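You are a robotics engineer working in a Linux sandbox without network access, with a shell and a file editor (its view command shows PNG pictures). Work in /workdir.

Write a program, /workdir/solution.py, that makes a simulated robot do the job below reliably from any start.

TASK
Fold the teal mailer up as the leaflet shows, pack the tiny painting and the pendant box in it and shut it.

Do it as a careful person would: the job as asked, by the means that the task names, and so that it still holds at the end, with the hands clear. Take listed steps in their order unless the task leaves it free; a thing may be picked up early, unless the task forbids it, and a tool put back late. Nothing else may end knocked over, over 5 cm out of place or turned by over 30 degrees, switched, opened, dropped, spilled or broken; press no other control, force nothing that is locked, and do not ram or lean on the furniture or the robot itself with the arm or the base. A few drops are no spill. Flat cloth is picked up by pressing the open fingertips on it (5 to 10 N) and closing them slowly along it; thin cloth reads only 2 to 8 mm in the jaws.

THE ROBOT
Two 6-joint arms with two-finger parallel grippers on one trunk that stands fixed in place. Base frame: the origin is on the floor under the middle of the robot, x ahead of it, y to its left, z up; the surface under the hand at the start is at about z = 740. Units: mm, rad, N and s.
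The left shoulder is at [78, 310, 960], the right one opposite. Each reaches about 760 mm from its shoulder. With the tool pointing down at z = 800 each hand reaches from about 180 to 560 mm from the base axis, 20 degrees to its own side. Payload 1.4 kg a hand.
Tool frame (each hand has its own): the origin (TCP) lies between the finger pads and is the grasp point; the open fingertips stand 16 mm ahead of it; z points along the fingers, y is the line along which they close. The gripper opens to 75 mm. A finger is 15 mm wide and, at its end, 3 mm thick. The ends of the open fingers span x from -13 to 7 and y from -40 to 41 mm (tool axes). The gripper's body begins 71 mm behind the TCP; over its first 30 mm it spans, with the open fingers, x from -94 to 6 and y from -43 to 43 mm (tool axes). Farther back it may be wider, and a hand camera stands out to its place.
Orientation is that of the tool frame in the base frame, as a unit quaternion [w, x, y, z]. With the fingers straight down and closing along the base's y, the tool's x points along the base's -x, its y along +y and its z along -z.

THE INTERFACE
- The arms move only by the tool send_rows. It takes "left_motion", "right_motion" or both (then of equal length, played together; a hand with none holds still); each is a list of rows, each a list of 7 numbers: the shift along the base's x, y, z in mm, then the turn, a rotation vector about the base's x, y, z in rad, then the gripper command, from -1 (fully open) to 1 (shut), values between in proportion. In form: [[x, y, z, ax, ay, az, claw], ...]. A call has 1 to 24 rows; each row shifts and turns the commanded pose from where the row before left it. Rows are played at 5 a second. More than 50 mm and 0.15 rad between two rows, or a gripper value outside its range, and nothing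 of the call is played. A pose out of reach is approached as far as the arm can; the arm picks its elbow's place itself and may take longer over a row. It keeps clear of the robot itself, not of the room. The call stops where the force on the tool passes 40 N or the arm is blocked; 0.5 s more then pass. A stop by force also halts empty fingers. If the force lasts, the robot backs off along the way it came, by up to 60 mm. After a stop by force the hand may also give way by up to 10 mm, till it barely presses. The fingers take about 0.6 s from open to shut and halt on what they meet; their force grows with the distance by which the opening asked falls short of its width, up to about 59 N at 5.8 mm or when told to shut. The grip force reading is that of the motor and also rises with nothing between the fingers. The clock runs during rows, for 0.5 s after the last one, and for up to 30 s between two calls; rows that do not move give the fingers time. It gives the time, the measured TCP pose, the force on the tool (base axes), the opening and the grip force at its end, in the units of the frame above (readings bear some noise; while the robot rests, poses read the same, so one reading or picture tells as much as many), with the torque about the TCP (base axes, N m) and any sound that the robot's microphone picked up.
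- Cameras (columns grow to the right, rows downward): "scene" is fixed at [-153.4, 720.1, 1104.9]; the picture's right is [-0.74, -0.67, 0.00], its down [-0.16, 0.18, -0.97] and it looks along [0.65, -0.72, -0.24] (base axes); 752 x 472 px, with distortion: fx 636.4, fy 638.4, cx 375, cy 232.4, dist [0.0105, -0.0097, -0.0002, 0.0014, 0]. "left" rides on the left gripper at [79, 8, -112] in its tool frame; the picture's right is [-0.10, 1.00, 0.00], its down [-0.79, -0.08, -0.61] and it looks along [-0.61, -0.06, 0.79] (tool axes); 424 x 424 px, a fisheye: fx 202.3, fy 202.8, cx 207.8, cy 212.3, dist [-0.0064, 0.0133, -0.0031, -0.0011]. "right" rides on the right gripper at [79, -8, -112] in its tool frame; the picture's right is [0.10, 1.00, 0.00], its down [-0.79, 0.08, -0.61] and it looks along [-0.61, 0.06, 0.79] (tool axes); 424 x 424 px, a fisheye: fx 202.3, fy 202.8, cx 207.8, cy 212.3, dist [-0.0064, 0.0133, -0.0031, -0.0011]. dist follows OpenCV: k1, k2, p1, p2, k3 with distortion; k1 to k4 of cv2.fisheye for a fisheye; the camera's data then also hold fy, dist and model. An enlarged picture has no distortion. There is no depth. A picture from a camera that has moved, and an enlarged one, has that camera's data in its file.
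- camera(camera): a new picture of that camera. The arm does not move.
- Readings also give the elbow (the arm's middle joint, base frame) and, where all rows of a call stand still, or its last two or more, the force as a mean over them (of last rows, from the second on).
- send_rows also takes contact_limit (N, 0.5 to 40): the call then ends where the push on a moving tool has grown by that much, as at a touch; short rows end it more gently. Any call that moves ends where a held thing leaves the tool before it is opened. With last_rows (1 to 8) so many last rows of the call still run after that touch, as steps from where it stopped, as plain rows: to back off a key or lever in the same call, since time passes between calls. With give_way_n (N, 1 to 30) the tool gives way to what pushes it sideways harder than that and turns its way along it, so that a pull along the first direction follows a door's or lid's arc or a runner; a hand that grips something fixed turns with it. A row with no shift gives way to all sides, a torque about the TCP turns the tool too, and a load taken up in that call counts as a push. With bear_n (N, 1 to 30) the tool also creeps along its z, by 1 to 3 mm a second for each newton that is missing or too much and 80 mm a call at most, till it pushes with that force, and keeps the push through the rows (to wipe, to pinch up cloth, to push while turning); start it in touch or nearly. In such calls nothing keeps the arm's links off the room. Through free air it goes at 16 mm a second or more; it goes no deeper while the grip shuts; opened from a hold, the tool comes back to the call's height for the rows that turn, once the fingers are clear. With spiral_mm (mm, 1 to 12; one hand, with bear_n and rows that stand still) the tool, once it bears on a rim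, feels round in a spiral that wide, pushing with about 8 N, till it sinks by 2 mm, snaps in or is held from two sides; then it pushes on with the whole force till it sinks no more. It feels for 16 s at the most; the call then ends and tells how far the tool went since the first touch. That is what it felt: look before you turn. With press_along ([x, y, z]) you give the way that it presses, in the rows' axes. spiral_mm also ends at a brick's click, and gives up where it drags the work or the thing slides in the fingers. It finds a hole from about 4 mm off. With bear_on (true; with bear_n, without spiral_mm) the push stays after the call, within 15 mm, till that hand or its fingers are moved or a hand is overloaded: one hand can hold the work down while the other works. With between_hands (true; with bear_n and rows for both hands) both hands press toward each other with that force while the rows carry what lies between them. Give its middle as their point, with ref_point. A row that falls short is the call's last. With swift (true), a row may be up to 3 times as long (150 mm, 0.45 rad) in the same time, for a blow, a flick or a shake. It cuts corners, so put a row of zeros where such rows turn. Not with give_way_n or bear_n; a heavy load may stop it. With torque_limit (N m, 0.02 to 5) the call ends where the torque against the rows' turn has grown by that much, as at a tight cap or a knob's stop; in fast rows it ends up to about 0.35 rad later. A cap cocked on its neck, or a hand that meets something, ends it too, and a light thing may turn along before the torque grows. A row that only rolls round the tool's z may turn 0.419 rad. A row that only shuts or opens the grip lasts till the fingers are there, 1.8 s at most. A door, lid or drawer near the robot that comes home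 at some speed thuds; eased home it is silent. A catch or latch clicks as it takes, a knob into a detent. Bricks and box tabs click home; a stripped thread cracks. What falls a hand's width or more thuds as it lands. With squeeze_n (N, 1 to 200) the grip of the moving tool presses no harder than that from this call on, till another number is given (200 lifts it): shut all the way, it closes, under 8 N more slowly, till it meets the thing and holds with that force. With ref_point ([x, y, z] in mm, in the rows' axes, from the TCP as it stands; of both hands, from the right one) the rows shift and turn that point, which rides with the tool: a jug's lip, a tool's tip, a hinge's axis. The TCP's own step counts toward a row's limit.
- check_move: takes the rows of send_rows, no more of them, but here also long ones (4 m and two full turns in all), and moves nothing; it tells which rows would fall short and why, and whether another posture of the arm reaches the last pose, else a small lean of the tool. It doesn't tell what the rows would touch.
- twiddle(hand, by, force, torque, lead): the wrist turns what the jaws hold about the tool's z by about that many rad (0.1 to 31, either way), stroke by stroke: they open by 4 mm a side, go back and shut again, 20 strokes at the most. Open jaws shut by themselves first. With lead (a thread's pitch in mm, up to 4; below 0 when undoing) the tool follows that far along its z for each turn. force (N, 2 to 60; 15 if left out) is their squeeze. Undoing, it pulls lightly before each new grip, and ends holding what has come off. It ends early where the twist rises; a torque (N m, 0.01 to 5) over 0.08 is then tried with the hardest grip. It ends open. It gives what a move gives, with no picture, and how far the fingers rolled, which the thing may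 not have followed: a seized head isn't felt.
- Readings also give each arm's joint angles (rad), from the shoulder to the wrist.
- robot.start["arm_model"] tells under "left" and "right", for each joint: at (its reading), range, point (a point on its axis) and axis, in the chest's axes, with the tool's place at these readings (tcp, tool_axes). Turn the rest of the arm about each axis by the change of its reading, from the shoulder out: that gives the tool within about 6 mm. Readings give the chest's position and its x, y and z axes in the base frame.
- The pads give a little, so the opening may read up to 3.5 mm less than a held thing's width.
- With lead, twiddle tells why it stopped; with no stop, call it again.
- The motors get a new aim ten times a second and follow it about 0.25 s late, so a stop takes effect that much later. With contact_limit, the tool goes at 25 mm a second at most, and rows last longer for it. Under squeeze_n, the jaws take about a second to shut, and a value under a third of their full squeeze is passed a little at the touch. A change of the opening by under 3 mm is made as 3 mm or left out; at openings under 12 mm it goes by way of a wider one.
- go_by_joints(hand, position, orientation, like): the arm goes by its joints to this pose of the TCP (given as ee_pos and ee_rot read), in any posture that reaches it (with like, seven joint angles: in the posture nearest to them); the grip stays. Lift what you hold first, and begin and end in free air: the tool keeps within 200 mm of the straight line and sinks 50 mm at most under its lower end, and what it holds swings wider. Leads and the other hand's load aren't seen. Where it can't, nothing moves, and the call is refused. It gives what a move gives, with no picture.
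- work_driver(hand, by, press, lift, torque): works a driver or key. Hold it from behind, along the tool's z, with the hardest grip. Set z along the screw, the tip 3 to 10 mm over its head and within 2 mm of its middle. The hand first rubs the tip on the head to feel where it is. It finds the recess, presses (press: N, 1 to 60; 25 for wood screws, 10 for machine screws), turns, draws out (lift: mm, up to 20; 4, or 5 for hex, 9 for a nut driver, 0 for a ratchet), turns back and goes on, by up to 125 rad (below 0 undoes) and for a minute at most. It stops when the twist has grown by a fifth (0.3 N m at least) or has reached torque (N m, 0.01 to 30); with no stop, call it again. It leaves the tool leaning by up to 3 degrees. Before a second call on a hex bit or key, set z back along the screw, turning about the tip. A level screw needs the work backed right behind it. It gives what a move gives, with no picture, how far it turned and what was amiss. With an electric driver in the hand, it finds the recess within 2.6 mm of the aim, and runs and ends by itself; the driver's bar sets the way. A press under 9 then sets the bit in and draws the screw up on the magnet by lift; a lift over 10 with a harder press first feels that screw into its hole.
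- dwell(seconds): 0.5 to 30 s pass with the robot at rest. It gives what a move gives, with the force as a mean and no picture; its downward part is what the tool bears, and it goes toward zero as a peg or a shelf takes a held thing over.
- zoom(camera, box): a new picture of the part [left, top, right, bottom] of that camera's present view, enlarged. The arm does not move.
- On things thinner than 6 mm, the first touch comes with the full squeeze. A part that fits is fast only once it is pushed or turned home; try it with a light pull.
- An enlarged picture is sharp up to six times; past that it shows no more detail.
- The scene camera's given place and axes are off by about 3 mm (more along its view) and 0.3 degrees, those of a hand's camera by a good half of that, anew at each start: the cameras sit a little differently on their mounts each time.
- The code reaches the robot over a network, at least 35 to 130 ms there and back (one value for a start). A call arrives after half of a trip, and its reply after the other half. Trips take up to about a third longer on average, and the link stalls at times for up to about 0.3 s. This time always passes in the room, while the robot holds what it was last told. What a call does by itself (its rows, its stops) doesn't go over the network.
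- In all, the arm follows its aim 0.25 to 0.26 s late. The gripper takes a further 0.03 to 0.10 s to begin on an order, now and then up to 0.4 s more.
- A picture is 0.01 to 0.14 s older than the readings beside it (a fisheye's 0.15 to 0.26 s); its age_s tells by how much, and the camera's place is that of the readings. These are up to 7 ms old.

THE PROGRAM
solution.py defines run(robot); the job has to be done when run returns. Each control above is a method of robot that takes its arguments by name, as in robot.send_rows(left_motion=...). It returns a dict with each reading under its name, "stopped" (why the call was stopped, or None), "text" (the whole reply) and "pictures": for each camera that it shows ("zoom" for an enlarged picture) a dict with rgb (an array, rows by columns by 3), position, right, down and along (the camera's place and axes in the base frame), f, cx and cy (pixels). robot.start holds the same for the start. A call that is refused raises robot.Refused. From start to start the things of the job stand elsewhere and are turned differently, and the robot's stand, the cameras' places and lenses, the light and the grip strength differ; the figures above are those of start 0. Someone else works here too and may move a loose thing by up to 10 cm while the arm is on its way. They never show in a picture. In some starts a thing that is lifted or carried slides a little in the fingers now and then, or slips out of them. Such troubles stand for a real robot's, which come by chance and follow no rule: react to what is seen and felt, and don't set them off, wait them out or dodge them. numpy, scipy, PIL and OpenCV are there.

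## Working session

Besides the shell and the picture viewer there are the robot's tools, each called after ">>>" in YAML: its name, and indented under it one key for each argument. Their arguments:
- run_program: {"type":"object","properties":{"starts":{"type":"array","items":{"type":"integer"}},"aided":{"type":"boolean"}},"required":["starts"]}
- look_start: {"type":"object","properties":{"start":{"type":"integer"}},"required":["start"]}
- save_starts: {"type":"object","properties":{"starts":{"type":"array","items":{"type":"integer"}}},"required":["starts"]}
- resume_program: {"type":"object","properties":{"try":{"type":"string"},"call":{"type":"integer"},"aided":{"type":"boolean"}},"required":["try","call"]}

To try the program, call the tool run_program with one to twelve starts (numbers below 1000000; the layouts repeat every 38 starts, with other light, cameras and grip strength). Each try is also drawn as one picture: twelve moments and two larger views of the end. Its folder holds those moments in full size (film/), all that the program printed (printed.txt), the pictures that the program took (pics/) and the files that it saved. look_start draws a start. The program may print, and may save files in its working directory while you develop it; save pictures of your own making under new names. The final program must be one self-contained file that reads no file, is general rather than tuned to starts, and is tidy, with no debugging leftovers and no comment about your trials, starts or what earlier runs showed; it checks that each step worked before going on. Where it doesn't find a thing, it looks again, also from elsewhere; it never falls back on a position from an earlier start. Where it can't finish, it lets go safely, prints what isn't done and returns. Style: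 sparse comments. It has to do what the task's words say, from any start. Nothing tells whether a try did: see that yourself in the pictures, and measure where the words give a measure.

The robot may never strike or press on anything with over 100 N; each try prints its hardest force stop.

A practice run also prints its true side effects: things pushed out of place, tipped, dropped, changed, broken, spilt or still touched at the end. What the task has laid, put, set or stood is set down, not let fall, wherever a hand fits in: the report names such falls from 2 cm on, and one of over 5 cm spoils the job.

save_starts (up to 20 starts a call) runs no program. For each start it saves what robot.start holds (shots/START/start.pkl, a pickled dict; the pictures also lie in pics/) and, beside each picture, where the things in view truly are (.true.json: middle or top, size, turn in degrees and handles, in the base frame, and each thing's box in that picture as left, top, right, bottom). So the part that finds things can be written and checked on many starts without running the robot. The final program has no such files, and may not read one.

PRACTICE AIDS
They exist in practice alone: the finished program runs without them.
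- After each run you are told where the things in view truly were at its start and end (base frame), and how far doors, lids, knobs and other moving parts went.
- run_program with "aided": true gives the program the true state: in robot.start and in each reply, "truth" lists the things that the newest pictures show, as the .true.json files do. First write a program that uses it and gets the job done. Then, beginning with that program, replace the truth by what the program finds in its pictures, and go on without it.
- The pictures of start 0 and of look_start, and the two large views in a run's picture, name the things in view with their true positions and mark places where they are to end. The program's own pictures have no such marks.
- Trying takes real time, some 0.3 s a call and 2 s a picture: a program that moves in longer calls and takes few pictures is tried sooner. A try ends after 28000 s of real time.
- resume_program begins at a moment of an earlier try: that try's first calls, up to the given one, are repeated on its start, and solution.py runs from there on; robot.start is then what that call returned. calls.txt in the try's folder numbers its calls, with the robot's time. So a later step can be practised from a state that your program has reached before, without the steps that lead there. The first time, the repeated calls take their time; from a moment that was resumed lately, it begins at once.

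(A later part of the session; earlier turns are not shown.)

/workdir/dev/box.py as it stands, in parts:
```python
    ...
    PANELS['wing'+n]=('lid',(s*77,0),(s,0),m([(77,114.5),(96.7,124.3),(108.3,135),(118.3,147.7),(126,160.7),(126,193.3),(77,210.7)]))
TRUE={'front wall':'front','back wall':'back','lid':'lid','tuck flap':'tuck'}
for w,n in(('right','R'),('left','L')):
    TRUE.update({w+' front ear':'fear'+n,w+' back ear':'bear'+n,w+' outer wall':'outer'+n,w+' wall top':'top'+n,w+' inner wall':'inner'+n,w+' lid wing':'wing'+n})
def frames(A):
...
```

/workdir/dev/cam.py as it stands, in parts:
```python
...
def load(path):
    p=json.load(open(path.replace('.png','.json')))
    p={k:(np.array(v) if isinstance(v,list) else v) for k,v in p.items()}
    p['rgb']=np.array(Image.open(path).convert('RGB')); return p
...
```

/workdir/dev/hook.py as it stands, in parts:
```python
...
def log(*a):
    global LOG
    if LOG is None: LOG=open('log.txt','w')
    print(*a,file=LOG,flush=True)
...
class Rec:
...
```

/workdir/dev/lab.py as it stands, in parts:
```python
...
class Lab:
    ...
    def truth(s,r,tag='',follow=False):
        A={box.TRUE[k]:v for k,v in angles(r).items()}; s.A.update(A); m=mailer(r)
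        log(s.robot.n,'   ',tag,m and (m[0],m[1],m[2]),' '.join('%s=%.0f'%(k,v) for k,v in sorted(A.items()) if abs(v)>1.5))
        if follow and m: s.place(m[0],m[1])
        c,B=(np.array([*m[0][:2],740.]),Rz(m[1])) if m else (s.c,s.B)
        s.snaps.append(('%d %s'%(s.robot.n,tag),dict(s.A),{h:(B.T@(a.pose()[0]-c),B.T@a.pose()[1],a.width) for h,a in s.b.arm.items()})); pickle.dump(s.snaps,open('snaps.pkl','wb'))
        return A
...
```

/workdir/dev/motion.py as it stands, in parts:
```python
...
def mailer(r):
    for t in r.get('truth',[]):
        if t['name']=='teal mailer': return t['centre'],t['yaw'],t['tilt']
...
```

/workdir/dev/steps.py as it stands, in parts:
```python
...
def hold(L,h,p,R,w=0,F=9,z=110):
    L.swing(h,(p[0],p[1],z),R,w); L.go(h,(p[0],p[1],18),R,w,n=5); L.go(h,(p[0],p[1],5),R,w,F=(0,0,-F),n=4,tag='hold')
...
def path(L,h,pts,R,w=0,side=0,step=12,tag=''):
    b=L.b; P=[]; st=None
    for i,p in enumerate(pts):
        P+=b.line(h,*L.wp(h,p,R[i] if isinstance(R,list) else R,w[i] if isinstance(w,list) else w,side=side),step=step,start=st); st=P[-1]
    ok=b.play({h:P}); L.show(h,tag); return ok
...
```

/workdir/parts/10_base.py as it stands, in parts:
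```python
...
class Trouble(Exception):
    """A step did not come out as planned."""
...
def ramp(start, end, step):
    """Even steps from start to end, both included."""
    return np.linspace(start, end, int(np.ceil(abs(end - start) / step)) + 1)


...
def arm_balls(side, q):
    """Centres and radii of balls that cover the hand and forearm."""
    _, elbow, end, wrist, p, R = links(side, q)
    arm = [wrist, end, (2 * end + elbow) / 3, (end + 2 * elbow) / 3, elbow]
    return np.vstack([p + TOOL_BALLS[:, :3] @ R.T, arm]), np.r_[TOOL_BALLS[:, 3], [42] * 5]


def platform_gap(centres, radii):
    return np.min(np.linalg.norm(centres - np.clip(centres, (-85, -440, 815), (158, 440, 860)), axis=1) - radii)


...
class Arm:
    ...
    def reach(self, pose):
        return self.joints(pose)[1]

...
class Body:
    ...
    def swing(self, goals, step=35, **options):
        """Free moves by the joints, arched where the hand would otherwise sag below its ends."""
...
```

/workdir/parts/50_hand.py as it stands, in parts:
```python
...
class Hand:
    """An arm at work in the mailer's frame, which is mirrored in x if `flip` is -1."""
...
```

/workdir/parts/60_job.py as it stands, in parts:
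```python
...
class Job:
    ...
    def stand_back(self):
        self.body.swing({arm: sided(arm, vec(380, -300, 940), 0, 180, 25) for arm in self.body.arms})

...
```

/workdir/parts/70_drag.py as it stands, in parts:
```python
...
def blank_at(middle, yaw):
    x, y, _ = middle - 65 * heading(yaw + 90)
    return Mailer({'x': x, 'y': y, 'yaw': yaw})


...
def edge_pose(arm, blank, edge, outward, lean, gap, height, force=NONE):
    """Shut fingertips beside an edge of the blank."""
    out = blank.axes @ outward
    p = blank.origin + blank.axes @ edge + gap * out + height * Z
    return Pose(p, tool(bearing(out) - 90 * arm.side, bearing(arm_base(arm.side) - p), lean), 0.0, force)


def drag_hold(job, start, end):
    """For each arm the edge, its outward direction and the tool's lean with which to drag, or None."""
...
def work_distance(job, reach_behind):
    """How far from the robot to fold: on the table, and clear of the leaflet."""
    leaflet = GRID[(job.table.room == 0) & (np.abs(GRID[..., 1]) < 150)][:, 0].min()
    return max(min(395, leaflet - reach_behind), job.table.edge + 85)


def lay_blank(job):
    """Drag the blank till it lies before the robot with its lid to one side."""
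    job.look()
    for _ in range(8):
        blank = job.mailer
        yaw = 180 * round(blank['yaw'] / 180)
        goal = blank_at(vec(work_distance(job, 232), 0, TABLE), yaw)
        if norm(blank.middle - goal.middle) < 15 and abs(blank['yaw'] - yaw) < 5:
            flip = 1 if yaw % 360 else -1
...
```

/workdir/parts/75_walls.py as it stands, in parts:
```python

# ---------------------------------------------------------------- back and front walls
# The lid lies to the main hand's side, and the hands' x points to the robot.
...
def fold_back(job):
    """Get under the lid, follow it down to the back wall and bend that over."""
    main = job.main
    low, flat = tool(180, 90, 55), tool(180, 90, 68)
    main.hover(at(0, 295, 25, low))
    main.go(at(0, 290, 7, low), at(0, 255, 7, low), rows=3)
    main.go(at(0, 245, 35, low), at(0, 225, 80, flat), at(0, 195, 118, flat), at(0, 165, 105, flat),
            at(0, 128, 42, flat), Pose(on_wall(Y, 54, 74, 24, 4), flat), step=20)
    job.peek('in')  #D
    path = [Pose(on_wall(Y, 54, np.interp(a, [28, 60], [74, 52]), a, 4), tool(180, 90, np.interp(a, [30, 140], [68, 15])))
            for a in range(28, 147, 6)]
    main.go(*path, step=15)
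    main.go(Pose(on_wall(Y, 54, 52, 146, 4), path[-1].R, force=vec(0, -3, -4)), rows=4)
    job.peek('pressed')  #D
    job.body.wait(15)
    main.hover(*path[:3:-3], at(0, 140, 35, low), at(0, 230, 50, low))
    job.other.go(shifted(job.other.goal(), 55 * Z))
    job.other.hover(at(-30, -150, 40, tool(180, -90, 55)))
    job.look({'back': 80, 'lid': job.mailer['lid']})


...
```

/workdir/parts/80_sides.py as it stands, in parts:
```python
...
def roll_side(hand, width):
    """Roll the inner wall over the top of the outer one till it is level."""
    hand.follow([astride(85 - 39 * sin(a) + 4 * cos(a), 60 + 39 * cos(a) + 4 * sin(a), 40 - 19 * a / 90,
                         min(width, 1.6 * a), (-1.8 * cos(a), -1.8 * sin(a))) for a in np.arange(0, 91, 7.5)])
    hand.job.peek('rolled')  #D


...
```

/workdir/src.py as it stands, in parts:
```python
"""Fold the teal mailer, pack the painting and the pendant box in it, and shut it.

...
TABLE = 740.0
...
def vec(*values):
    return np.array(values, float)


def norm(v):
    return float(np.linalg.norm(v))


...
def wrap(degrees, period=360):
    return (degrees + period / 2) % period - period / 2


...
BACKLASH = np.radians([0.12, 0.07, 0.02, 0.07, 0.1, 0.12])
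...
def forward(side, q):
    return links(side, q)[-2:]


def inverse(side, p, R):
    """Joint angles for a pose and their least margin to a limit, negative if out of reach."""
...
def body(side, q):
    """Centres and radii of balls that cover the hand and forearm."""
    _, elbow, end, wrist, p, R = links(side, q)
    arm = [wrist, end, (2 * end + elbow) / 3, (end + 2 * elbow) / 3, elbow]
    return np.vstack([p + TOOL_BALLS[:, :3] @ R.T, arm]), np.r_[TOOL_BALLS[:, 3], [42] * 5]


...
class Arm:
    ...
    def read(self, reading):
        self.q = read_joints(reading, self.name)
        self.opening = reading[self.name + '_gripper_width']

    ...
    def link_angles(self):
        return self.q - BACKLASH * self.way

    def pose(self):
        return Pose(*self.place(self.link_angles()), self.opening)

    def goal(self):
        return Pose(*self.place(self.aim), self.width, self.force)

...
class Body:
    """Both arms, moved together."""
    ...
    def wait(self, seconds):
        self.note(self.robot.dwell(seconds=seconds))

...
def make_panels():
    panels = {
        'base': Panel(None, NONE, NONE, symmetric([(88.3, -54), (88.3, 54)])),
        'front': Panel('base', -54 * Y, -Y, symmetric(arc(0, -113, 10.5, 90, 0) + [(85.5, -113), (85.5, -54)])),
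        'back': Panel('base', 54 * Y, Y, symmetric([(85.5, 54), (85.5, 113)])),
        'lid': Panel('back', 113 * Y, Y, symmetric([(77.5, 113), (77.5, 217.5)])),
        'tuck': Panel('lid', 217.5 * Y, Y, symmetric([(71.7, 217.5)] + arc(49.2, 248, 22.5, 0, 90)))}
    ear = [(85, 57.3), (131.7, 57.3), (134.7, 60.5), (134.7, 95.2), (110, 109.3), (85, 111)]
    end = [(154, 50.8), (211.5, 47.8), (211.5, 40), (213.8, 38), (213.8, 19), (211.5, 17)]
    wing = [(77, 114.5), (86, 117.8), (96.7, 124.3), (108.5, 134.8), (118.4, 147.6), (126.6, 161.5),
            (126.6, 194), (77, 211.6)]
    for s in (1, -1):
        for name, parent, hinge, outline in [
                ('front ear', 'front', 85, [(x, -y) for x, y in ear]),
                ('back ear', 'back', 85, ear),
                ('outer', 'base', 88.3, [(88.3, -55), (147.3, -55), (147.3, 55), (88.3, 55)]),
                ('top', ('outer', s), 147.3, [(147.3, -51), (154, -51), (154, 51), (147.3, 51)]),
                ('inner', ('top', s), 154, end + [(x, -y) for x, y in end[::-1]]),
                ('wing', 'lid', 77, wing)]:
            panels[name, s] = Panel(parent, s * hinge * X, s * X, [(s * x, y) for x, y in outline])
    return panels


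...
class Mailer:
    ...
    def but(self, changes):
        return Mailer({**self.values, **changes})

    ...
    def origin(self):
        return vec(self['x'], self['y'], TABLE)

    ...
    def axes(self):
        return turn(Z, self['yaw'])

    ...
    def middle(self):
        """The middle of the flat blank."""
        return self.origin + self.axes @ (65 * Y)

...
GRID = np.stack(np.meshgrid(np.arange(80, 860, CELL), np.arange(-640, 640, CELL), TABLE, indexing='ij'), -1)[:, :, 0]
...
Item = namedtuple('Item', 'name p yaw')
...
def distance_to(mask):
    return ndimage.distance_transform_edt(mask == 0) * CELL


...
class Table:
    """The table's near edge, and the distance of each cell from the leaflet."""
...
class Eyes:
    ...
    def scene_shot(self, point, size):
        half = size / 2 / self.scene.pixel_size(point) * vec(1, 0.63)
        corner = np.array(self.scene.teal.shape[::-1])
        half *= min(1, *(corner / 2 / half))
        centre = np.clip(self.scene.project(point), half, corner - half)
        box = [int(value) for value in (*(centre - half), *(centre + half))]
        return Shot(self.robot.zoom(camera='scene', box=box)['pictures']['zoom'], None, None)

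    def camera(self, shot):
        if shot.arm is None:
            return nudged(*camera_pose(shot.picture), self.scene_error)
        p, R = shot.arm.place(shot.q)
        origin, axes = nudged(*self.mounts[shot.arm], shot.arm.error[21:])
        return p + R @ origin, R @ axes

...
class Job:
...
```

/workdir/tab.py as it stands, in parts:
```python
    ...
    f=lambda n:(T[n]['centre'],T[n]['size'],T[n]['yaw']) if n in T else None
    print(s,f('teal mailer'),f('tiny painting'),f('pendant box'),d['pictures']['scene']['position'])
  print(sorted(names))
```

```bash
cd /workdir && mkdir -p states && cat > build.py <<'EOF'
import glob,re
s=''.join(open(f).read() for f in sorted(glob.glob('/workdir/parts/*.py')))
open('/workdir/src.py','w').write(s)
t='\n'.join(l for l in s.split('\n') if not l.endswith('#D')); t=re.sub(r'\n{4,}','\n\n\n',t); t=re.sub(r'\n\n\n(    \S)',r'\n\n\1',t)
open('/workdir/final.py','w').write(t)
EOF
cat > dev/drive.py <<'EOF'
"""dev driver: stage loop with logs, saved states and an optional truth feed"""
import sys, os, glob, pickle, traceback, shutil, importlib.util, numpy as np
import hook
from hook import log
NAMES={'front wall':'front','back wall':'back','lid':'lid','tuck flap':'tuck'}
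for w,s in(('right',1),('left',-1)):
    NAMES.update({w+' '+a:(b,s) for a,b in(('front ear','front ear'),('back ear','back ear'),('outer wall','outer'),('wall top','top'),('inner wall','inner'),('lid wing','wing'))})
GOODS={'painting':'tiny painting','pendant box':'pendant box'}
def short(k): return k if isinstance(k,str) else {'front ear':'fe','back ear':'be','outer':'o','top':'t','inner':'i','wing':'w'}[k[0]]+'+-'[k[1]<0]
def true_values(R,off,since=0):
    m=R.truth['teal mailer']; v={'x':m['centre'][0]+off[0],'y':m['centre'][1]+off[1],'yaw':m['yaw']}
    v.update({NAMES[k[12:]]:t['now'] for k,t in R.truth.items() if 'now' in t and t['n']>=since}); return v,m
def key(r): return np.r_[r['time']/100,r['left_joint angles'],r['right_joint angles']]
def drive(robot,S,truth=False,stop=None,first=None):
    R=hook.Rec(robot); D=dict(off=np.zeros(3),shown={},looks=[]); shutil.copy(S.__file__,'src_used.py')
    def hands(job):
        o=[]
        for h in(job.main,job.other):
            if h:
                p,g=h.pose(),h.goal(); o.append('%s%s e%s w%.0f'%(h.arm.name[0].upper(),np.rint(p.p).astype(int),np.rint(p.p-g.p).astype(int),p.width))
        return ' '.join(o)
    def changed(v):
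        o=[]
        for k,a in v.items():
            if k not in('x','y','yaw') and abs(a-D['shown'].get(k,0))>1.5: o.append('%s=%.0f'%(short(k),a)); D['shown'][k]=a
        return ' '.join(o)
    def note(job,kind,*a):
        if kind=='look':
            shots,guess,creases=a; v,m=true_values(R,D['off'],R.n-len(shots)); e=job.mailer
            bad=' '.join('%s%+.0f'%(short(k),e[k]-t) for k,t in v.items() if k not in('x','y','yaw') and abs(e[k]-t)>3.5)
            log(R.n,'  look',[round(v[k]) for k in('x','y','yaw')],'t%d'%m['tilt'],changed(v),'| err %.1f %.1f %.1f'%(e['x']-v['x'],e['y']-v['y'],S.wrap(e['yaw']-v['yaw'])),bad)
            D['looks'].append(dict(n=R.n,stage=D['stage'],cams=[job.eyes.camera(s) for s in shots],guess=guess.values,creases=dict(creases),truth=v,tilt=m['tilt'],est=e.values,arms=[(x.side,x.link_angles()+x.error[:6],x.pose()[:3]) for x in job.body.arms]))
            pickle.dump(D['looks'],open('looks.pkl','wb'))
            if truth: v['yaw']=e['yaw']+S.wrap(v['yaw']-e['yaw']); job.mailer=guess.but(v)
        elif kind=='item':
            name,it=a; t=R.truth[GOODS[name]]
            log(R.n,'  item',name,t['centre'],t['yaw'],'t%d'%t['tilt'],'| err',it and np.r_[(it.p-t['centre']-D['off'])[:2],S.wrap(it.yaw-t['yaw'],180)])
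        else: log(R.n,'  ',kind,*a)
    def peek(job,tag):
        m=job.mailer; job.eyes.scene_shot(m.origin+m.axes@S.vec(0,40,40),480)
        if 'teal mailer' not in R.truth: return log(R.n,'  peek',tag,hands(job))
        v,t=true_values(R,D['off'],R.n); log(R.n,'  peek',tag,'d[%.0f %.0f %.0f] t%d'%(v['x']-m['x'],v['y']-m['y'],S.wrap(v['yaw']-m['yaw']),t['tilt']),changed(v),'|',hands(job))
    S.Job.note=note if 'truth' in robot.start else (lambda *a:None); S.Job.peek=peek
    names=[f.__name__ for f in S.STAGES]
    if robot.start['time']>0.5:
        K=key(robot.start); f=min(glob.glob('/workdir/runs/*/state_*.key.npy'),key=lambda f:(round(np.abs(np.load(f)-K).sum(),3),-os.path.getmtime(f)))
        job,D,R.n,nxt,R.truth=pickle.load(open(f.replace('.key.npy','.pkl'),'rb')); job.body.robot=job.eyes.robot=R; D['looks']=[]; i=names.index(first or nxt); log('resumed',f,np.abs(np.load(f)-K).sum())
    else: job=S.Job(R); i=0
    try:
        for k in range(i,len(names)):
            D['stage']=names[k]; log(R.n,'==',names[k],'t=%.0f'%R.reading['time']); S.STAGES[k](job)
            if k==0 and 'teal mailer' in R.truth:
                m=R.truth['teal mailer']; D['off']=np.r_[job.mailer.origin[:2]-m['centre'][:2],0]; log('   offset',D['off'],'edge',job.table.edge)
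                for n,it in job.items.items(): job.note('item',n,it)
            if names[k]==stop or k+1==len(names): break
            job.body.wait(0.5); job.body.robot=job.eyes.robot=None
            pickle.dump((job,D,R.n,names[k+1],R.truth),open('state_%d.pkl'%R.n,'wb')); np.save('state_%d.key.npy'%R.n,key(R.last)); job.body.robot=job.eyes.robot=R
        log('END',R.n,'t=%.0f'%R.reading['time'])
    except S.Trouble as e: log('TROUBLE',e,traceback.format_exc().splitlines()[-8:-1:2]); job.peek('trouble')
    except Exception: log('CRASH',traceback.format_exc()[-900:])
EOF
cat > dry3.py <<'EOF'
"""offline reach check of the stages with a perfect robot"""
import sys; sys.path[:0]=['/workdir/dev','/workdir']
import src as S, hook, pickle, numpy as np, traceback
from src import *
np.set_printoptions(precision=1,suppress=True,linewidth=200)
class Fake:
    def __init__(s): s.start=pickle.load(open('shots/5/start.pkl','rb'))
def make(x,yaw,edge=290,leaf=760):
    job=Job(Fake()); job.mailer=blank_at(vec(x,0,TABLE),yaw); t=job.table=Table.__new__(Table); t.edge=edge; t.room=distance_to((GRID[...,0]>=leaf)&(np.abs(GRID[...,1])<200)); return job
W={}
def send(self,commands,**o):
    for i in range(len(next(iter(commands.values())))):
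        B={}
        for a in self.arms:
            q=commands[a][i][0] if a in commands else a.command; B[a]=arm_balls(a.side,q)
            W['reach']=min(W.get('reach',9),inverse(a.side,*forward(a.side,q))[1]); W['plat']=min(W.get('plat',999),platform_gap(*B[a])); W['table']=min(W.get('table',999),(B[a][0][2:,2]-TABLE-B[a][1][2:]).min())
            W['xmax']=max(W.get('xmax',0),(B[a][0][:,0]+B[a][1]).max())
        (c,r),(d,s)=B.values(); W['gap']=min(W.get('gap',999),(np.linalg.norm(c[:,None]-d,axis=-1)-r[:,None]-s).min()); W['rows']=W.get('rows',0)+1
    for a in self.arms: a.q=a.aim+BACKLASH*a.way; a.opening=a.width if a.width else 47
S.Body.send=send; S.Body.wait=lambda s,t:None
def look(self,creases=(),**k): self.mailer=self.mailer.but(dict(creases))
S.Job.look=look; S.spot_item=lambda job,name,near=None: job.items[name]
if __name__=='__main__':
  for x,yaw,edge,leaf in eval(sys.argv[1]):
    job=make(x,yaw,edge,leaf); job.stand_back(); job.items={'painting':Item('painting',vec(520,400,TABLE),0),'pendant box':Item('pendant box',vec(520,-400,TABLE),0)}; print(x,yaw)
    for f in STAGES[2:]:
        W.clear()
        try: f(job)
        except Trouble as e: print('TROUBLE',e,traceback.format_exc().splitlines()[3:7])
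        if W: print('  %-18s'%f.__name__,' '.join('%s %.2f'%kv if kv[0]=='reach' else '%s %.0f'%kv for kv in W.items()))
EOF
cat > solution.py <<'EOF'
import sys; sys.path[:0]=['/workdir/dev','/workdir']
import src, drive
def run(robot): drive.drive(robot,src,truth=True)
EOF
cp solution.py dev/wrapper.py; python3 build.py && time python3 dry3.py "[(430,-95,290,760),(380,-40,200,584)]"
```

```text
430 -95
TROUBLE the flat mailer could not be laid ready ['         ~^^^^^', '  File "/workdir/src.py", line 1252, in lay_blank', "    raise Trouble('the flat mailer could not be laid ready')", 'src.Trouble: the flat mailer could not be laid ready']
  lay_blank          reach 0.06 plat 114 table 34 xmax 640 gap 58 rows 168Traceback (most recent call last):
  File "/workdir/dry3.py", line 28, in <module>
    try: f(job)
         ~^^^^^
  File "/workdir/src.py", line 1274, in lift_lid_end
    main.fly(edge(280, 40))
    ^^^^^^^^
AttributeError: 'NoneType' object has no attribute 'fly'

real	0m8.279s
user	0m8.090s
sys	0m0.287s
```

```bash
cd /workdir && wc -l parts/*.py | tail -15; cat > /tmp/p.py <<'EOF'
import sys; sys.path[:0]=['/workdir/dev','/workdir']
from dry3 import *
d=S.drag
def drag(job,end,hold): print('   drag',job.mailer.middle[:2],round(job.mailer['yaw']),'->',end.middle[:2],round(end['yaw']),[(h[0][:2],h[2]) for h in hold.values()]); d(job,end,hold)
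S.drag=drag
for x,yaw,edge,leaf in [(430,-95,290,760),(490,-95,290,760),(380,-40,200,584)]:
    job=make(x,yaw,edge,leaf); job.stand_back()
    try: lay_blank(job); print('ok')
    except Trouble as e: print(e)
EOF
python3 /tmp/p.py
```

```text
  350 parts/10_base.py
  105 parts/20_mailer.py
  192 parts/30_vision.py
  125 parts/35_table.py
  100 parts/40_eyes.py
   95 parts/50_hand.py
   64 parts/60_job.py
  111 parts/65_goods.py
  110 parts/70_drag.py
  131 parts/75_walls.py
  193 parts/80_sides.py
  160 parts/85_shut.py
    7 parts/90_run.py
 1743 total
   drag [430.  -0.] -95 -> [395.   0.] -138 [(array([-126.6,  177. ]), 24), (array([126.6, 177. ]), 4)]
   drag [395.   0.] -138 -> [395.   0.] -145 [(array([-126.6,  177. ]), 28), (array([126.6, 177. ]), 0)]
   drag [395.   0.] -145 -> [395.   0.] -145 [(array([-126.6,  177. ]), 28), (array([126.6, 177. ]), 0)]
   drag [395.   0.] -145 -> [395.   0.] -145 [(array([-126.6,  177. ]), 28), (array([126.6, 177. ]), 0)]
   drag [395.   0.] -145 -> [395.   0.] -145 [(array([-126.6,  177. ]), 28), (array([126.6, 177. ]), 0)]
   drag [395.   0.] -145 -> [395.   0.] -145 [(array([-126.6,  177. ]), 28), (array([126.6, 177. ]), 0)]
   drag [395.   0.] -145 -> [395.   0.] -145 [(array([-126.6,  177. ]), 28), (array([126.6, 177. ]), 0)]
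   drag [395.   0.] -145 -> [395.   0.] -145 [(array([-126.6,  177. ]), 28), (array([126.6, 177. ]), 0)]
the flat mailer could not be laid ready
   drag [490.  -0.] -95 -> [395.   0.] -138 [(array([-126.6,  177. ]), 28), (array([126.6, 177. ]), 16)]
   drag [395.   0.] -138 -> [395.   0.] -145 [(array([-126.6,  177. ]), 28), (array([126.6, 177. ]), 0)]
   drag [395.   0.] -145 -> [395.   0.] -145 [(array([-126.6,  177. ]), 28), (array([126.6, 177. ]), 0)]
   drag [395.   0.] -145 -> [395.   0.] -145 [(array([-126.6,  177. ]), 28), (array([126.6, 177. ]), 0)]
   drag [395.   0.] -145 -> [395.   0.] -145 [(array([-126.6,  177. ]), 28), (array([126.6, 177. ]), 0)]
   drag [395.   0.] -145 -> [395.   0.] -145 [(array([-126.6,  177. ]), 28), (array([126.6, 177. ]), 0)]
   drag [395.   0.] -145 -> [395.   0.] -145 [(array([-126.6,  177. ]), 28), (array([126.6, 177. ]), 0)]
   drag [395.   0.] -145 -> [395.   0.] -145 [(array([-126.6,  177. ]), 28), (array([126.6, 177. ]), 0)]
the flat mailer could not be laid ready
   drag [380.   0.] -40 -> [352.   0.] 0 [(array([  0. , 270.3]), 24), (array([   0. , -102.5]), 0)]
ok
```

```bash
cd /workdir && cat > /tmp/p2.py <<'EOF'
import sys; sys.path[:0]=['/workdir/dev','/workdir']
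from dry3 import *
np.set_printoptions(precision=2)
job=make(395,-145)
for yaw in(-125,-138,-145,-160,-180):
  b=blank_at(vec(395,0,TABLE),yaw)
  for arm,e,o in((job.body.left,-102.5*Y,-Y),(job.body.right,270.3*Y,Y)):
    print(yaw,arm.name,edge_pose(arm,b,e,o,0,10,0).p,[(l,round(arm.reach(edge_pose(arm,b,e,o,l,10,0)),2),round(arm.reach(edge_pose(arm,b,e,o,l,10,60)),2)) for l in(0,12,24,36)])
EOF
python3 /tmp/p2.py
```

```text
-125 left [249.6  101.81 740.  ] [(0, np.float64(0.44), np.float64(0.45)), (12, np.float64(0.46), np.float64(0.47)), (24, np.float64(0.25), np.float64(0.31)), (36, np.float64(0.07), np.float64(0.11))]
-125 right [ 571.36 -123.49  740.  ] [(0, np.float64(-0.38), np.float64(-0.46)), (12, np.float64(0.16), np.float64(0.07)), (24, np.float64(0.69), np.float64(0.61)), (36, np.float64(1.18), np.float64(1.13))]
-138 left [276.23 131.91 740.  ] [(0, np.float64(0.75), np.float64(0.81)), (12, np.float64(0.52), np.float64(0.6)), (24, np.float64(0.31), np.float64(0.38)), (36, np.float64(0.12), np.float64(0.17))]
-138 right [ 539.06 -160.    740.  ] [(0, np.float64(0.0), np.float64(-0.08)), (12, np.float64(0.53), np.float64(0.44)), (24, np.float64(1.07), np.float64(0.98)), (36, np.float64(1.2), np.float64(1.24))]
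-145 left [293.19 145.4  740.  ] [(0, np.float64(0.81), np.float64(0.87)), (12, np.float64(0.58), np.float64(0.65)), (24, np.float64(0.36), np.float64(0.43)), (36, np.float64(0.16), np.float64(0.22))]
-145 right [ 518.49 -176.36  740.  ] [(0, np.float64(0.22), np.float64(0.14)), (12, np.float64(0.76), np.float64(0.66)), (24, np.float64(1.26), np.float64(1.1)), (36, np.float64(1.08), np.float64(1.13))]
-160 left [334.29 166.8  740.  ] [(0, np.float64(0.99), np.float64(0.81)), (12, np.float64(0.74), np.float64(0.82)), (24, np.float64(0.51), np.float64(0.58)), (36, np.float64(0.3), np.float64(0.36))]
-160 right [ 468.64 -202.32  740.  ] [(0, np.float64(0.68), np.float64(0.51)), (12, np.float64(1.05), np.float64(0.86)), (24, np.float64(1.08), np.float64(1.14)), (36, np.float64(0.83), np.float64(0.88))]
-180 left [395.  177.5 740. ] [(0, np.float64(0.88), np.float64(0.69)), (12, np.float64(1.03), np.float64(1.0)), (24, np.float64(0.77), np.float64(0.84)), (36, np.float64(0.54), np.float64(0.59))]
-180 right [ 395.  -215.3  740. ] [(0, np.float64(0.9), np.float64(0.71)), (12, np.float64(0.98), np.float64(1.01)), (24, np.float64(0.73), np.float64(0.79)), (36, np.float64(0.5), np.float64(0.55))]
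```

```bash
cd /workdir && python3 - <<'EOF'
s=open('/workdir/parts/70_drag.py').read()
a=s.index("def lay_blank")
s=s[:a]+'''def next_drag(job, goal):
    """Where to drag the blank next, and how: if possible so that one more drag reaches the goal."""
    blank = job.mailer

    def distance(other):
        return norm(other.middle - goal.middle) / 4 + abs(other['yaw'] - goal['yaw'])

    middles = [goal.middle + dx * X for dx in (0, -30, 30, 60)] + [(goal.middle + blank.middle) / 2, blank.middle]
    ends = [blank_at(middle, yaw) for middle in middles for yaw in ramp(blank['yaw'], goal['yaw'], 12)]
    second_best = None
    for end in sorted(ends, key=distance):
        hold = distance(end) < distance(blank) - 3 and drag_hold(job, blank, end)
        if hold:
            if distance(end) < 1 or drag_hold(job, end, goal):
                return end, hold
            second_best = second_best or (end, hold)
    if not second_best:
        raise Trouble('no way was found to drag the flat mailer')
    return second_best


def lay_blank(job):
    """Drag the blank till it lies before the robot with its lid to one side."""
    job.look()
    for _ in range(8):
        blank = job.mailer
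        goal = blank_at(vec(work_distance(job, 232), 0, TABLE), 180 * round(blank['yaw'] / 180))
        if norm(blank.middle - goal.middle) < 15 and abs(blank['yaw'] - goal['yaw']) < 5:
            flip = 1 if goal['yaw'] % 360 else -1
            job.main, job.other = (Hand(job, arm, flip) for arm in job.body.arms[::-flip])
            return
        end, hold = next_drag(job, goal)
        job.body.swing({arm: edge_pose(arm, blank, *way, 16, 60) for arm, way in hold.items()})
        job.look()
        if norm(job.mailer.middle - blank.middle) < 10 and abs(job.mailer['yaw'] - blank['yaw']) < 4:
            drag(job, end, hold)
            job.look()
    raise Trouble('the flat mailer could not be laid ready')
'''
open('/workdir/parts/70_drag.py','w').write(s)
EOF
python3 build.py; time python3 /tmp/p.py; python3 dry3.py "[(430,-95,290,760),(380,-40,200,584)]"
```

```text
   drag [430.  -0.] -95 -> [430.   0.] -138 [(array([-134.7,   78. ]), 12), (array([134.7,  78. ]), 0)]
   drag [430.   0.] -138 -> [395.   0.] -180 [(array([   0. , -102.5]), 0), (array([  0. , 270.3]), 12)]
ok
   drag [490.  -0.] -95 -> [442.5   0. ] -138 [(array([-134.7,   78. ]), 16), (array([134.7,  78. ]), 0)]
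   drag [442.5   0. ] -138 -> [395.   0.] -180 [(array([   0. , -102.5]), 0), (array([  0. , 270.3]), 16)]
ok
   drag [380.   0.] -40 -> [352.   0.] 0 [(array([  0. , 270.3]), 24), (array([   0. , -102.5]), 0)]
ok
430 -95
  lay_blank          reach 0.06 plat 63 table 43 xmax 662 gap 80 rows 83
  lift_lid_end       reach 0.49 plat 117 table -25 xmax 501 gap 208 rows 62
  fold_back          reach 0.33 plat 117 table -25 xmax 526 gap 34 rows 80
  fold_front         reach 0.33 plat 39 table -10 xmax 526 gap 15 rows 128
  turn_round         reach 0.45 plat 29 table 46 xmax 498 gap 107 rows 38
  fold_all_ears      reach 0.20 plat 30 table -0 xmax 596 gap 93 rows 237
  start_first_side   reach 0.48 plat 74 table 10 xmax 477 gap 66 rows 65
  lock_first_side    reach 0.42 plat 63 table 1 xmax 483 gap 99 rows 143
  start_second_side  reach 0.56 plat 63 table 50 xmax 515 gap 8 rows 74
  lock_second_side   reach 0.48 plat 63 table 12 xmax 478 gap 20 rows 142
  pack               reach 0.71 plat 82 table 43 xmax 570 gap 121 rows 193
  crease_wings       reach 0.50 plat 104 table 101 xmax 534 gap 53 rows 68
  crease_tuck        reach 0.28 plat 60 table 31 xmax 537 gap 30 rows 85
  lower_lid          reach 0.36 plat 76 table 88 xmax 527 gap 84 rows 47
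  tuck_in            reach 0.52 plat 100 table 35 xmax 499 gap 77 rows 79
  press_shut         reach 0.58 plat 110 table 82 xmax 492 gap 131 rows 16
  stand_back         reach 0.72 plat 138 table 124 xmax 492 gap 202 rows 13
380 -40
  lay_blank          reach 0.54 plat 17 table 44 xmax 586 gap 187 rows 38
  lift_lid_end       reach 0.56 plat 65 table -20 xmax 459 gap 209 rows 64
  fold_back          reach 0.33 plat 75 table -20 xmax 485 gap 32 rows 80
  fold_front         reach 0.25 plat 4 table -8 xmax 485 gap 15 rows 128
  turn_round         reach 0.52 plat -13 table 47 xmax 456 gap 110 rows 38
  fold_all_ears      reach 0.09 plat 6 table 2 xmax 571 gap 94 rows 237
  start_first_side   reach 0.38 plat 49 table 12 xmax 452 gap 66 rows 65
  lock_first_side    reach 0.37 plat 38 table 4 xmax 457 gap 99 rows 143
  start_second_side  reach 0.46 plat 38 table 52 xmax 489 gap 7 rows 74
  lock_second_side   reach 0.38 plat 38 table 13 xmax 452 gap 20 rows 142
  pack               reach 0.61 plat 59 table 43 xmax 570 gap 119 rows 193
  crease_wings       reach 0.50 plat 79 table 103 xmax 508 gap 53 rows 68
  crease_tuck        reach 0.21 plat 35 table 33 xmax 511 gap 28 rows 85
  lower_lid          reach 0.29 plat 51 table 89 xmax 501 gap 85 rows 47
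  tuck_in            reach 0.56 plat 76 table 38 xmax 473 gap 77 rows 79
  press_shut         reach 0.58 plat 86 table 84 xmax 466 gap 131 rows 16
  stand_back         reach 0.72 plat 117 table 122 xmax 471 gap 200 rows 13
real	0m4.535s
user	0m4.640s
sys	0m0.100s
```

>>> run_program:
  starts: [43,38,42,44]
  aided: true

```text
start 43: the program ran to its end; ended at 67 s after 56 calls; force stops 0; side effects: none; picture: runs/066_start43/film.png
truly, at the start (base frame, mm): teal mailer middle [424.0, -20.0, 741.0], turned -95.0 degrees; tiny painting middle [520.0, 313.0, 748.0], turned -130.0 degrees; teal mailer inside top [428.0, -20.0, 743.0], turned -95.0 degrees; pendant box middle [666.0, -204.0, 749.0], turned -121.0 degrees; teal mailer right inner wall middle [408.0, -202.0, 741.0], turned to 0.0 degrees (shut 90.0, open 0.0); teal mailer right wall top middle [411.0, -170.0, 741.0], turned to 0.0 degrees (shut 90.0, open 0.0); teal mailer left inner wall middle [440.0, 163.0, 741.0], turned to 0.0 degrees (shut 90.0, open 0.0); teal mailer right outer wall middle [414.0, -137.0, 741.0], turned to -0.0 degrees (shut 90.0, open 0.0); teal mailer right front ear middle [333.0, -121.0, 741.0], turned to -0.0 degrees (shut 90.0, open 0.0)
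truly, at the end (base frame, mm): teal mailer middle [424.0, -20.0, 741.0], turned -95.0 degrees; tiny painting middle [520.0, 400.0, 748.0], turned -180.0 degrees; teal mailer inside top [428.0, -20.0, 743.0], turned -95.0 degrees; pendant box middle [666.0, -204.0, 749.0], turned -121.0 degrees; teal mailer right inner wall middle [408.0, -202.0, 741.0], turned to 0.0 degrees (shut 90.0, open 0.0); teal mailer right wall top middle [411.0, -170.0, 741.0], turned to 0.0 degrees (shut 90.0, open 0.0); teal mailer left inner wall middle [440.0, 163.0, 741.0], turned to 0.0 degrees (shut 90.0, open 0.0); teal mailer right outer wall middle [414.0, -137.0, 741.0], turned to -0.0 degrees (shut 90.0, open 0.0); teal mailer right front ear middle [333.0, -121.0, 741.0], turned to -0.0 degrees (shut 90.0, open 0.0); teal mailer left wall top middle [437.0, 131.0, 741.0], turned to 0.0 degrees (shut 90.0, open 0.0); teal mailer right back ear middle [496.0, -135.0, 741.0], turned to 0.0 degrees (shut 90.0, open 0.0); teal mailer left outer wall middle [435.0, 98.0, 741.0], turned to -0.0 degrees (shut 90.0, open 0.0); teal mailer left back ear middle [515.0, 81.0, 741.0], turned to 0.0 degrees (shut 90.0, open 0.0); teal mailer right lid wing middle [581.0, -133.0, 741.0], turned to 0.0 degrees (shut 90.0, open 0.0); teal mailer left front ear middle [352.0, 96.0, 741.0], turned to -0.0 degrees (shut 90.0, open 0.0); teal mailer front wall middle [341.0, -12.0, 741.0], turned to 0.0 degrees (shut 90.0, open 0.0)
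truly, parts that move: teal mailer right inner wall turns from 90 (shut) to 0 (open) degrees: 0 at the start, 0 to 0 on the way, 0 at the end; teal mailer right wall top turns from 90 (shut) to 0 (open) degrees: 0 at the start, 0 to 0 on the way, 0 at the end; teal mailer left inner wall turns from 90 (shut) to 0 (open) degrees: 0 at the start, 0 to 0 on the way, 0 at the end; teal mailer right outer wall turns from 90 (shut) to 0 (open) degrees: -0 at the start, -0 to -0 on the way, -0 at the end; teal mailer right front ear turns from 90 (shut) to 0 (open) degrees: -0 at the start, -0 to -0 on the way, -0 at the end; teal mailer left wall top turns from 90 (shut) to 0 (open) degrees: 0 at the start, 0 to 0 on the way, 0 at the end; teal mailer left front ear turns from 90 (shut) to 0 (open) degrees: -0 at the start, -0 to -0 on the way, -0 at the end; teal mailer right back ear turns from 90 (shut) to 0 (open) degrees: 0 at the start, 0 to 0 on the way, 0 at the end

start 38: the program ran to its end; ended at 49 s after 41 calls; force stops 0; side effects: none; picture: runs/066_start38/film.png
truly, at the start (base frame, mm): teal mailer middle [428.0, -40.0, 741.0], turned -107.0 degrees; tiny painting middle [702.0, 85.0, 748.0], turned -174.0 degrees; teal mailer inside top [432.0, -41.0, 743.0], turned -107.0 degrees; pendant box middle [518.0, -297.0, 749.0], turned 158.0 degrees; teal mailer left front ear middle [382.0, 88.0, 741.0], turned to -0.0 degrees (shut 90.0, open 0.0); teal mailer front wall middle [349.0, -15.0, 741.0], turned to 0.0 degrees (shut 90.0, open 0.0); teal mailer left outer wall middle [463.0, 73.0, 741.0], turned to -0.0 degrees (shut 90.0, open 0.0); teal mailer left wall top middle [473.0, 104.0, 741.0], turned to 0.0 degrees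 (shut 90.0, open 0.0); teal mailer left inner wall middle [483.0, 135.0, 741.0], turned to 0.0 degrees (shut 90.0, open 0.0); teal mailer right front ear middle [317.0, -119.0, 741.0], turned to -0.0 degrees (shut 90.0, open 0.0); teal mailer left back ear middle [539.0, 39.0, 741.0], turned to 0.0 degrees (shut 90.0, open 0.0); teal mailer back wall middle [508.0, -65.0, 741.0], turned to -0.0 degrees (shut 90.0, open 0.0); teal mailer right outer wall middle [393.0, -153.0, 741.0], turned to -0.0 degrees (shut 90.0, open 0.0); teal mailer right wall top middle [383.0, -184.0, 741.0], turned to 0.0 degrees (shut 90.0, open 0.0); teal mailer left lid wing middle [616.0, 5.0, 741.0], turned to 0.0 degrees (shut 90.0, open 0.0); teal mailer right back ear middle [474.0, -168.0, 741.0], turned to 0.0 degrees (shut 90.0, open 0.0)
truly, at the end (base frame, mm): teal mailer middle [428.0, -40.0, 741.0], turned -107.0 degrees; tiny painting middle [702.0, 85.0, 748.0], turned -174.0 degrees; teal mailer inside top [432.0, -41.0, 743.0], turned -107.0 degrees; pendant box middle [518.0, -297.0, 749.0], turned 158.0 degrees; teal mailer right inner wall middle [374.0, -215.0, 741.0], turned to 0.0 degrees (shut 90.0, open 0.0); teal mailer right wall top middle [383.0, -184.0, 741.0], turned to 0.0 degrees (shut 90.0, open 0.0); teal mailer right outer wall middle [393.0, -153.0, 741.0], turned to -0.0 degrees (shut 90.0, open 0.0); teal mailer right back ear middle [474.0, -168.0, 741.0], turned to 0.0 degrees (shut 90.0, open 0.0); teal mailer right front ear middle [317.0, -119.0, 741.0], turned to -0.0 degrees (shut 90.0, open 0.0); teal mailer left inner wall middle [483.0, 135.0, 741.0], turned to 0.0 degrees (shut 90.0, open 0.0); teal mailer left front ear middle [382.0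, 88.0, 741.0], turned to -0.0 degrees (shut 90.0, open 0.0); teal mailer left wall top middle [473.0, 104.0, 741.0], turned to 0.0 degrees (shut 90.0, open 0.0); teal mailer right lid wing middle [557.0, -184.0, 741.0], turned to 0.0 degrees (shut 90.0, open 0.0); teal mailer left outer wall middle [463.0, 73.0, 741.0], turned to -0.0 degrees (shut 90.0, open 0.0); teal mailer back wall middle [508.0, -65.0, 741.0], turned to -0.0 degrees (shut 90.0, open 0.0); teal mailer front wall middle [349.0, -15.0, 741.0], turned to 0.0 degrees (shut 90.0, open 0.0)
truly, parts that move: teal mailer left front ear turns from 90 (shut) to 0 (open) degrees: -0 at the start, -0 to -0 on the way, -0 at the end; teal mailer front wall turns from 90 (shut) to 0 (open) degrees: 0 at the start, 0 to 0 on the way, 0 at the end; teal mailer left outer wall turns from 90 (shut) to 0 (open) degrees: -0 at the start, -0 to -0 on the way, -0 at the end; teal mailer left wall top turns from 90 (shut) to 0 (open) degrees: 0 at the start, 0 to 0 on the way, 0 at the end; teal mailer left inner wall turns from 90 (shut) to 0 (open) degrees: 0 at the start, 0 to 0 on the way, 0 at the end; teal mailer right front ear turns from 90 (shut) to 0 (open) degrees: -0 at the start, -0 to -0 on the way, -0 at the end; teal mailer left back ear turns from 90 (shut) to 0 (open) degrees: 0 at the start, 0 to 0 on the way, 0 at the end; teal mailer back wall turns from 90 (shut) to 0 (open) degrees: -0 at the start, -0 to -0 on the way, -0 at the end

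start 42: the program ran to its end; ended at 103 s after 84 calls; force stops 0; side effects: none; picture: runs/066_start42/film.png
truly, at the start (base frame, mm): teal mailer middle [418.0, -22.0, 741.0], turned 141.0 degrees; tiny painting middle [344.0, 207.0, 748.0], turned 21.0 degrees; teal mailer inside top [415.0, -25.0, 743.0], turned 141.0 degrees; pendant box middle [411.0, -436.0, 749.0], turned -134.0 degrees; teal mailer right wall top middle [301.0, 74.0, 741.0], turned to 0.0 degrees (shut 90.0, open 0.0); teal mailer right outer wall middle [327.0, 53.0, 741.0], turned to -0.0 degrees (shut 90.0, open 0.0); teal mailer right inner wall middle [276.0, 94.0, 741.0], turned to 0.0 degrees (shut 90.0, open 0.0); teal mailer right front ear middle [386.0, 110.0, 741.0], turned to -0.0 degrees (shut 90.0, open 0.0); teal mailer right back ear middle [282.0, -17.0, 741.0], turned to 0.0 degrees (shut 90.0, open 0.0); teal mailer front wall middle [471.0, 42.0, 741.0], turned to 0.0 degrees (shut 90.0, open 0.0); teal mailer lid middle [313.0, -150.0, 741.0], turned to -0.0 degrees (shut 90.0, open 0.0); teal mailer back wall middle [365.0, -87.0, 741.0], turned to -0.0 degrees (shut 90.0, open 0.0); teal mailer tuck flap middle [264.0, -210.0, 741.0], turned to -0.0 degrees (shut 90.0, open 0.0); teal mailer right lid wing middle [237.0, -88.0, 741.0], turned to 0.0 degrees (shut 90.0, open 0.0); teal mailer left lid wing middle [389.0, -213.0, 741.0], turned to 0.0 degrees (shut 90.0, open 0.0); teal mailer left back ear middle [450.0, -154.0, 741.0], turned to 0.0 degrees (shut 90.0, open 0.0)
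truly, at the end (base frame, mm): teal mailer middle [418.0, -22.0, 741.0], turned 141.0 degrees; tiny painting middle [514.0, 395.0, 748.0], turned 0.0 degrees; teal mailer inside top [415.0, -25.0, 743.0], turned 141.0 degrees; pendant box middle [411.0, -436.0, 749.0], turned -134.0 degrees; teal mailer left lid wing middle [389.0, -213.0, 741.0], turned to 0.0 degrees (shut 90.0, open 0.0); teal mailer tuck flap middle [264.0, -210.0, 741.0], turned to -0.0 degrees (shut 90.0, open 0.0); teal mailer left back ear middle [450.0, -154.0, 741.0], turned to 0.0 degrees (shut 90.0, open 0.0); teal mailer lid middle [313.0, -150.0, 741.0], turned to -0.0 degrees (shut 90.0, open 0.0); teal mailer right front ear middle [386.0, 110.0, 741.0], turned to -0.0 degrees (shut 90.0, open 0.0); teal mailer left inner wall middle [560.0, -138.0, 741.0], turned to 0.0 degrees (shut 90.0, open 0.0); teal mailer back wall middle [365.0, -87.0, 741.0], turned to -0.0 degrees (shut 90.0, open 0.0); teal mailer left wall top middle [535.0, -118.0, 741.0], turned to 0.0 degrees (shut 90.0, open 0.0); teal mailer left outer wall middle [509.0, -97.0, 741.0], turned to -0.0 degrees (shut 90.0, open 0.0); teal mailer front wall middle [471.0, 42.0, 741.0], turned to 0.0 degrees (shut 90.0, open 0.0); teal mailer right lid wing middle [237.0, -88.0, 741.0], turned to 0.0 degrees (shut 90.0, open 0.0); teal mailer right inner wall middle [276.0, 94.0, 741.0], turned to 0.0 degrees (shut 90.0, open 0.0)
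truly, parts that move: teal mailer right wall top turns from 90 (shut) to 0 (open) degrees: 0 at the start, 0 to 0 on the way, 0 at the end; teal mailer right outer wall turns from 90 (shut) to 0 (open) degrees: -0 at the start, -0 to -0 on the way, -0 at the end; teal mailer right inner wall turns from 90 (shut) to 0 (open) degrees: 0 at the start, 0 to 0 on the way, 0 at the end; teal mailer right front ear turns from 90 (shut) to 0 (open) degrees: -0 at the start, -0 to -0 on the way, -0 at the end; teal mailer right back ear turns from 90 (shut) to 0 (open) degrees: 0 at the start, 0 to 0 on the way, 0 at the end; teal mailer front wall turns from 90 (shut) to 0 (open) degrees: 0 at the start, 0 to 0 on the way, 0 at the end; teal mailer lid turns from 90 (shut) to 0 (open) degrees: -0 at the start, -0 to -0 on the way, -0 at the end; teal mailer back wall turns from 90 (shut) to 0 (open) degrees: -0 at the start, -0 to -0 on the way, -0 at the end

start 44: the program ran to its end; ended at 136 s after 101 calls; force stops 0; side effects: none; picture: runs/066_start44/film.png
truly, at the start (base frame, mm): teal mailer middle [363.0, -11.0, 741.0], turned 51.0 degrees; tiny painting middle [465.0, 251.0, 748.0], turned -107.0 degrees; teal mailer inside top [360.0, -8.0, 743.0], turned 51.0 degrees; pendant box middle [300.0, -279.0, 749.0], turned -21.0 degrees; teal mailer lid middle [236.0, 94.0, 741.0], turned to -0.0 degrees (shut 90.0, open 0.0); teal mailer back wall middle [299.0, 42.0, 741.0], turned to -0.0 degrees (shut 90.0, open 0.0); teal mailer left lid wing middle [173.0, 18.0, 741.0], turned to 0.0 degrees (shut 90.0, open 0.0); teal mailer right lid wing middle [298.0, 171.0, 741.0], turned to 0.0 degrees (shut 90.0, open 0.0); teal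 mailer tuck flap middle [175.0, 144.0, 741.0], turned to -0.0 degrees (shut 90.0, open 0.0); teal mailer left back ear middle [231.0, -43.0, 741.0], turned to 0.0 degrees (shut 90.0, open 0.0); teal mailer right back ear middle [369.0, 125.0, 741.0], turned to 0.0 degrees (shut 90.0, open 0.0); teal mailer left wall top middle [268.0, -127.0, 741.0], turned to 0.0 degrees (shut 90.0, open 0.0); teal mailer left outer wall middle [289.0, -102.0, 741.0], turned to -0.0 degrees (shut 90.0, open 0.0); teal mailer left inner wall middle [247.0, -152.0, 741.0], turned to 0.0 degrees (shut 90.0, open 0.0); teal mailer left front ear middle [358.0, -147.0, 741.0], turned to -0.0 degrees (shut 90.0, open 0.0); teal mailer right outer wall middle [438.0, 80.0, 741.0], turned to -0.0 degrees (shut 90.0, open 0.0)
truly, at the end (base frame, mm): teal mailer middle [363.0, -11.0, 741.0], turned 51.0 degrees; tiny painting middle [465.0, 251.0, 748.0], turned -107.0 degrees; teal mailer inside top [360.0, -8.0, 743.0], turned 51.0 degrees; pendant box middle [300.0, -279.0, 749.0], turned -21.0 degrees; teal mailer right inner wall middle [480.0, 131.0, 741.0], turned to 0.0 degrees (shut 90.0, open 0.0); teal mailer right wall top middle [459.0, 106.0, 741.0], turned to 0.0 degrees (shut 90.0, open 0.0); teal mailer right back ear middle [369.0, 125.0, 741.0], turned to 0.0 degrees (shut 90.0, open 0.0); teal mailer right outer wall middle [438.0, 80.0, 741.0], turned to -0.0 degrees (shut 90.0, open 0.0); teal mailer right lid wing middle [298.0, 171.0, 741.0], turned to 0.0 degrees (shut 90.0, open 0.0); teal mailer left front ear middle [358.0, -147.0, 741.0], turned to -0.0 degrees (shut 90.0, open 0.0); teal mailer right front ear middle [496.0, 21.0, 741.0], turned to -0.0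 degrees (shut 90.0, open 0.0); teal mailer left inner wall middle [247.0, -152.0, 741.0], turned to 0.0 degrees (shut 90.0, open 0.0); teal mailer left wall top middle [268.0, -127.0, 741.0], turned to 0.0 degrees (shut 90.0, open 0.0); teal mailer left outer wall middle [289.0, -102.0, 741.0], turned to -0.0 degrees (shut 90.0, open 0.0); teal mailer front wall middle [428.0, -64.0, 741.0], turned to 0.0 degrees (shut 90.0, open 0.0); teal mailer back wall middle [299.0, 42.0, 741.0], turned to -0.0 degrees (shut 90.0, open 0.0)
truly, parts that move: teal mailer lid turns from 90 (shut) to 0 (open) degrees: -0 at the start, -0 to -0 on the way, -0 at the end; teal mailer back wall turns from 90 (shut) to 0 (open) degrees: -0 at the start, -0 to -0 on the way, -0 at the end; teal mailer left lid wing turns from 90 (shut) to 0 (open) degrees: 0 at the start, 0 to 0 on the way, 0 at the end; teal mailer right lid wing turns from 90 (shut) to 0 (open) degrees: 0 at the start, 0 to 0 on the way, 0 at the end; teal mailer tuck flap turns from 90 (shut) to 0 (open) degrees: -0 at the start, -0 to -0 on the way, -0 at the end; teal mailer left back ear turns from 90 (shut) to 0 (open) degrees: 0 at the start, 0 to 0 on the way, 0 at the end; teal mailer right back ear turns from 90 (shut) to 0 (open) degrees: 0 at the start, 0 to 0 on the way, 0 at the end; teal mailer left wall top turns from 90 (shut) to 0 (open) degrees: 0 at the start, 0 to 0 on the way, 0 at the end
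```

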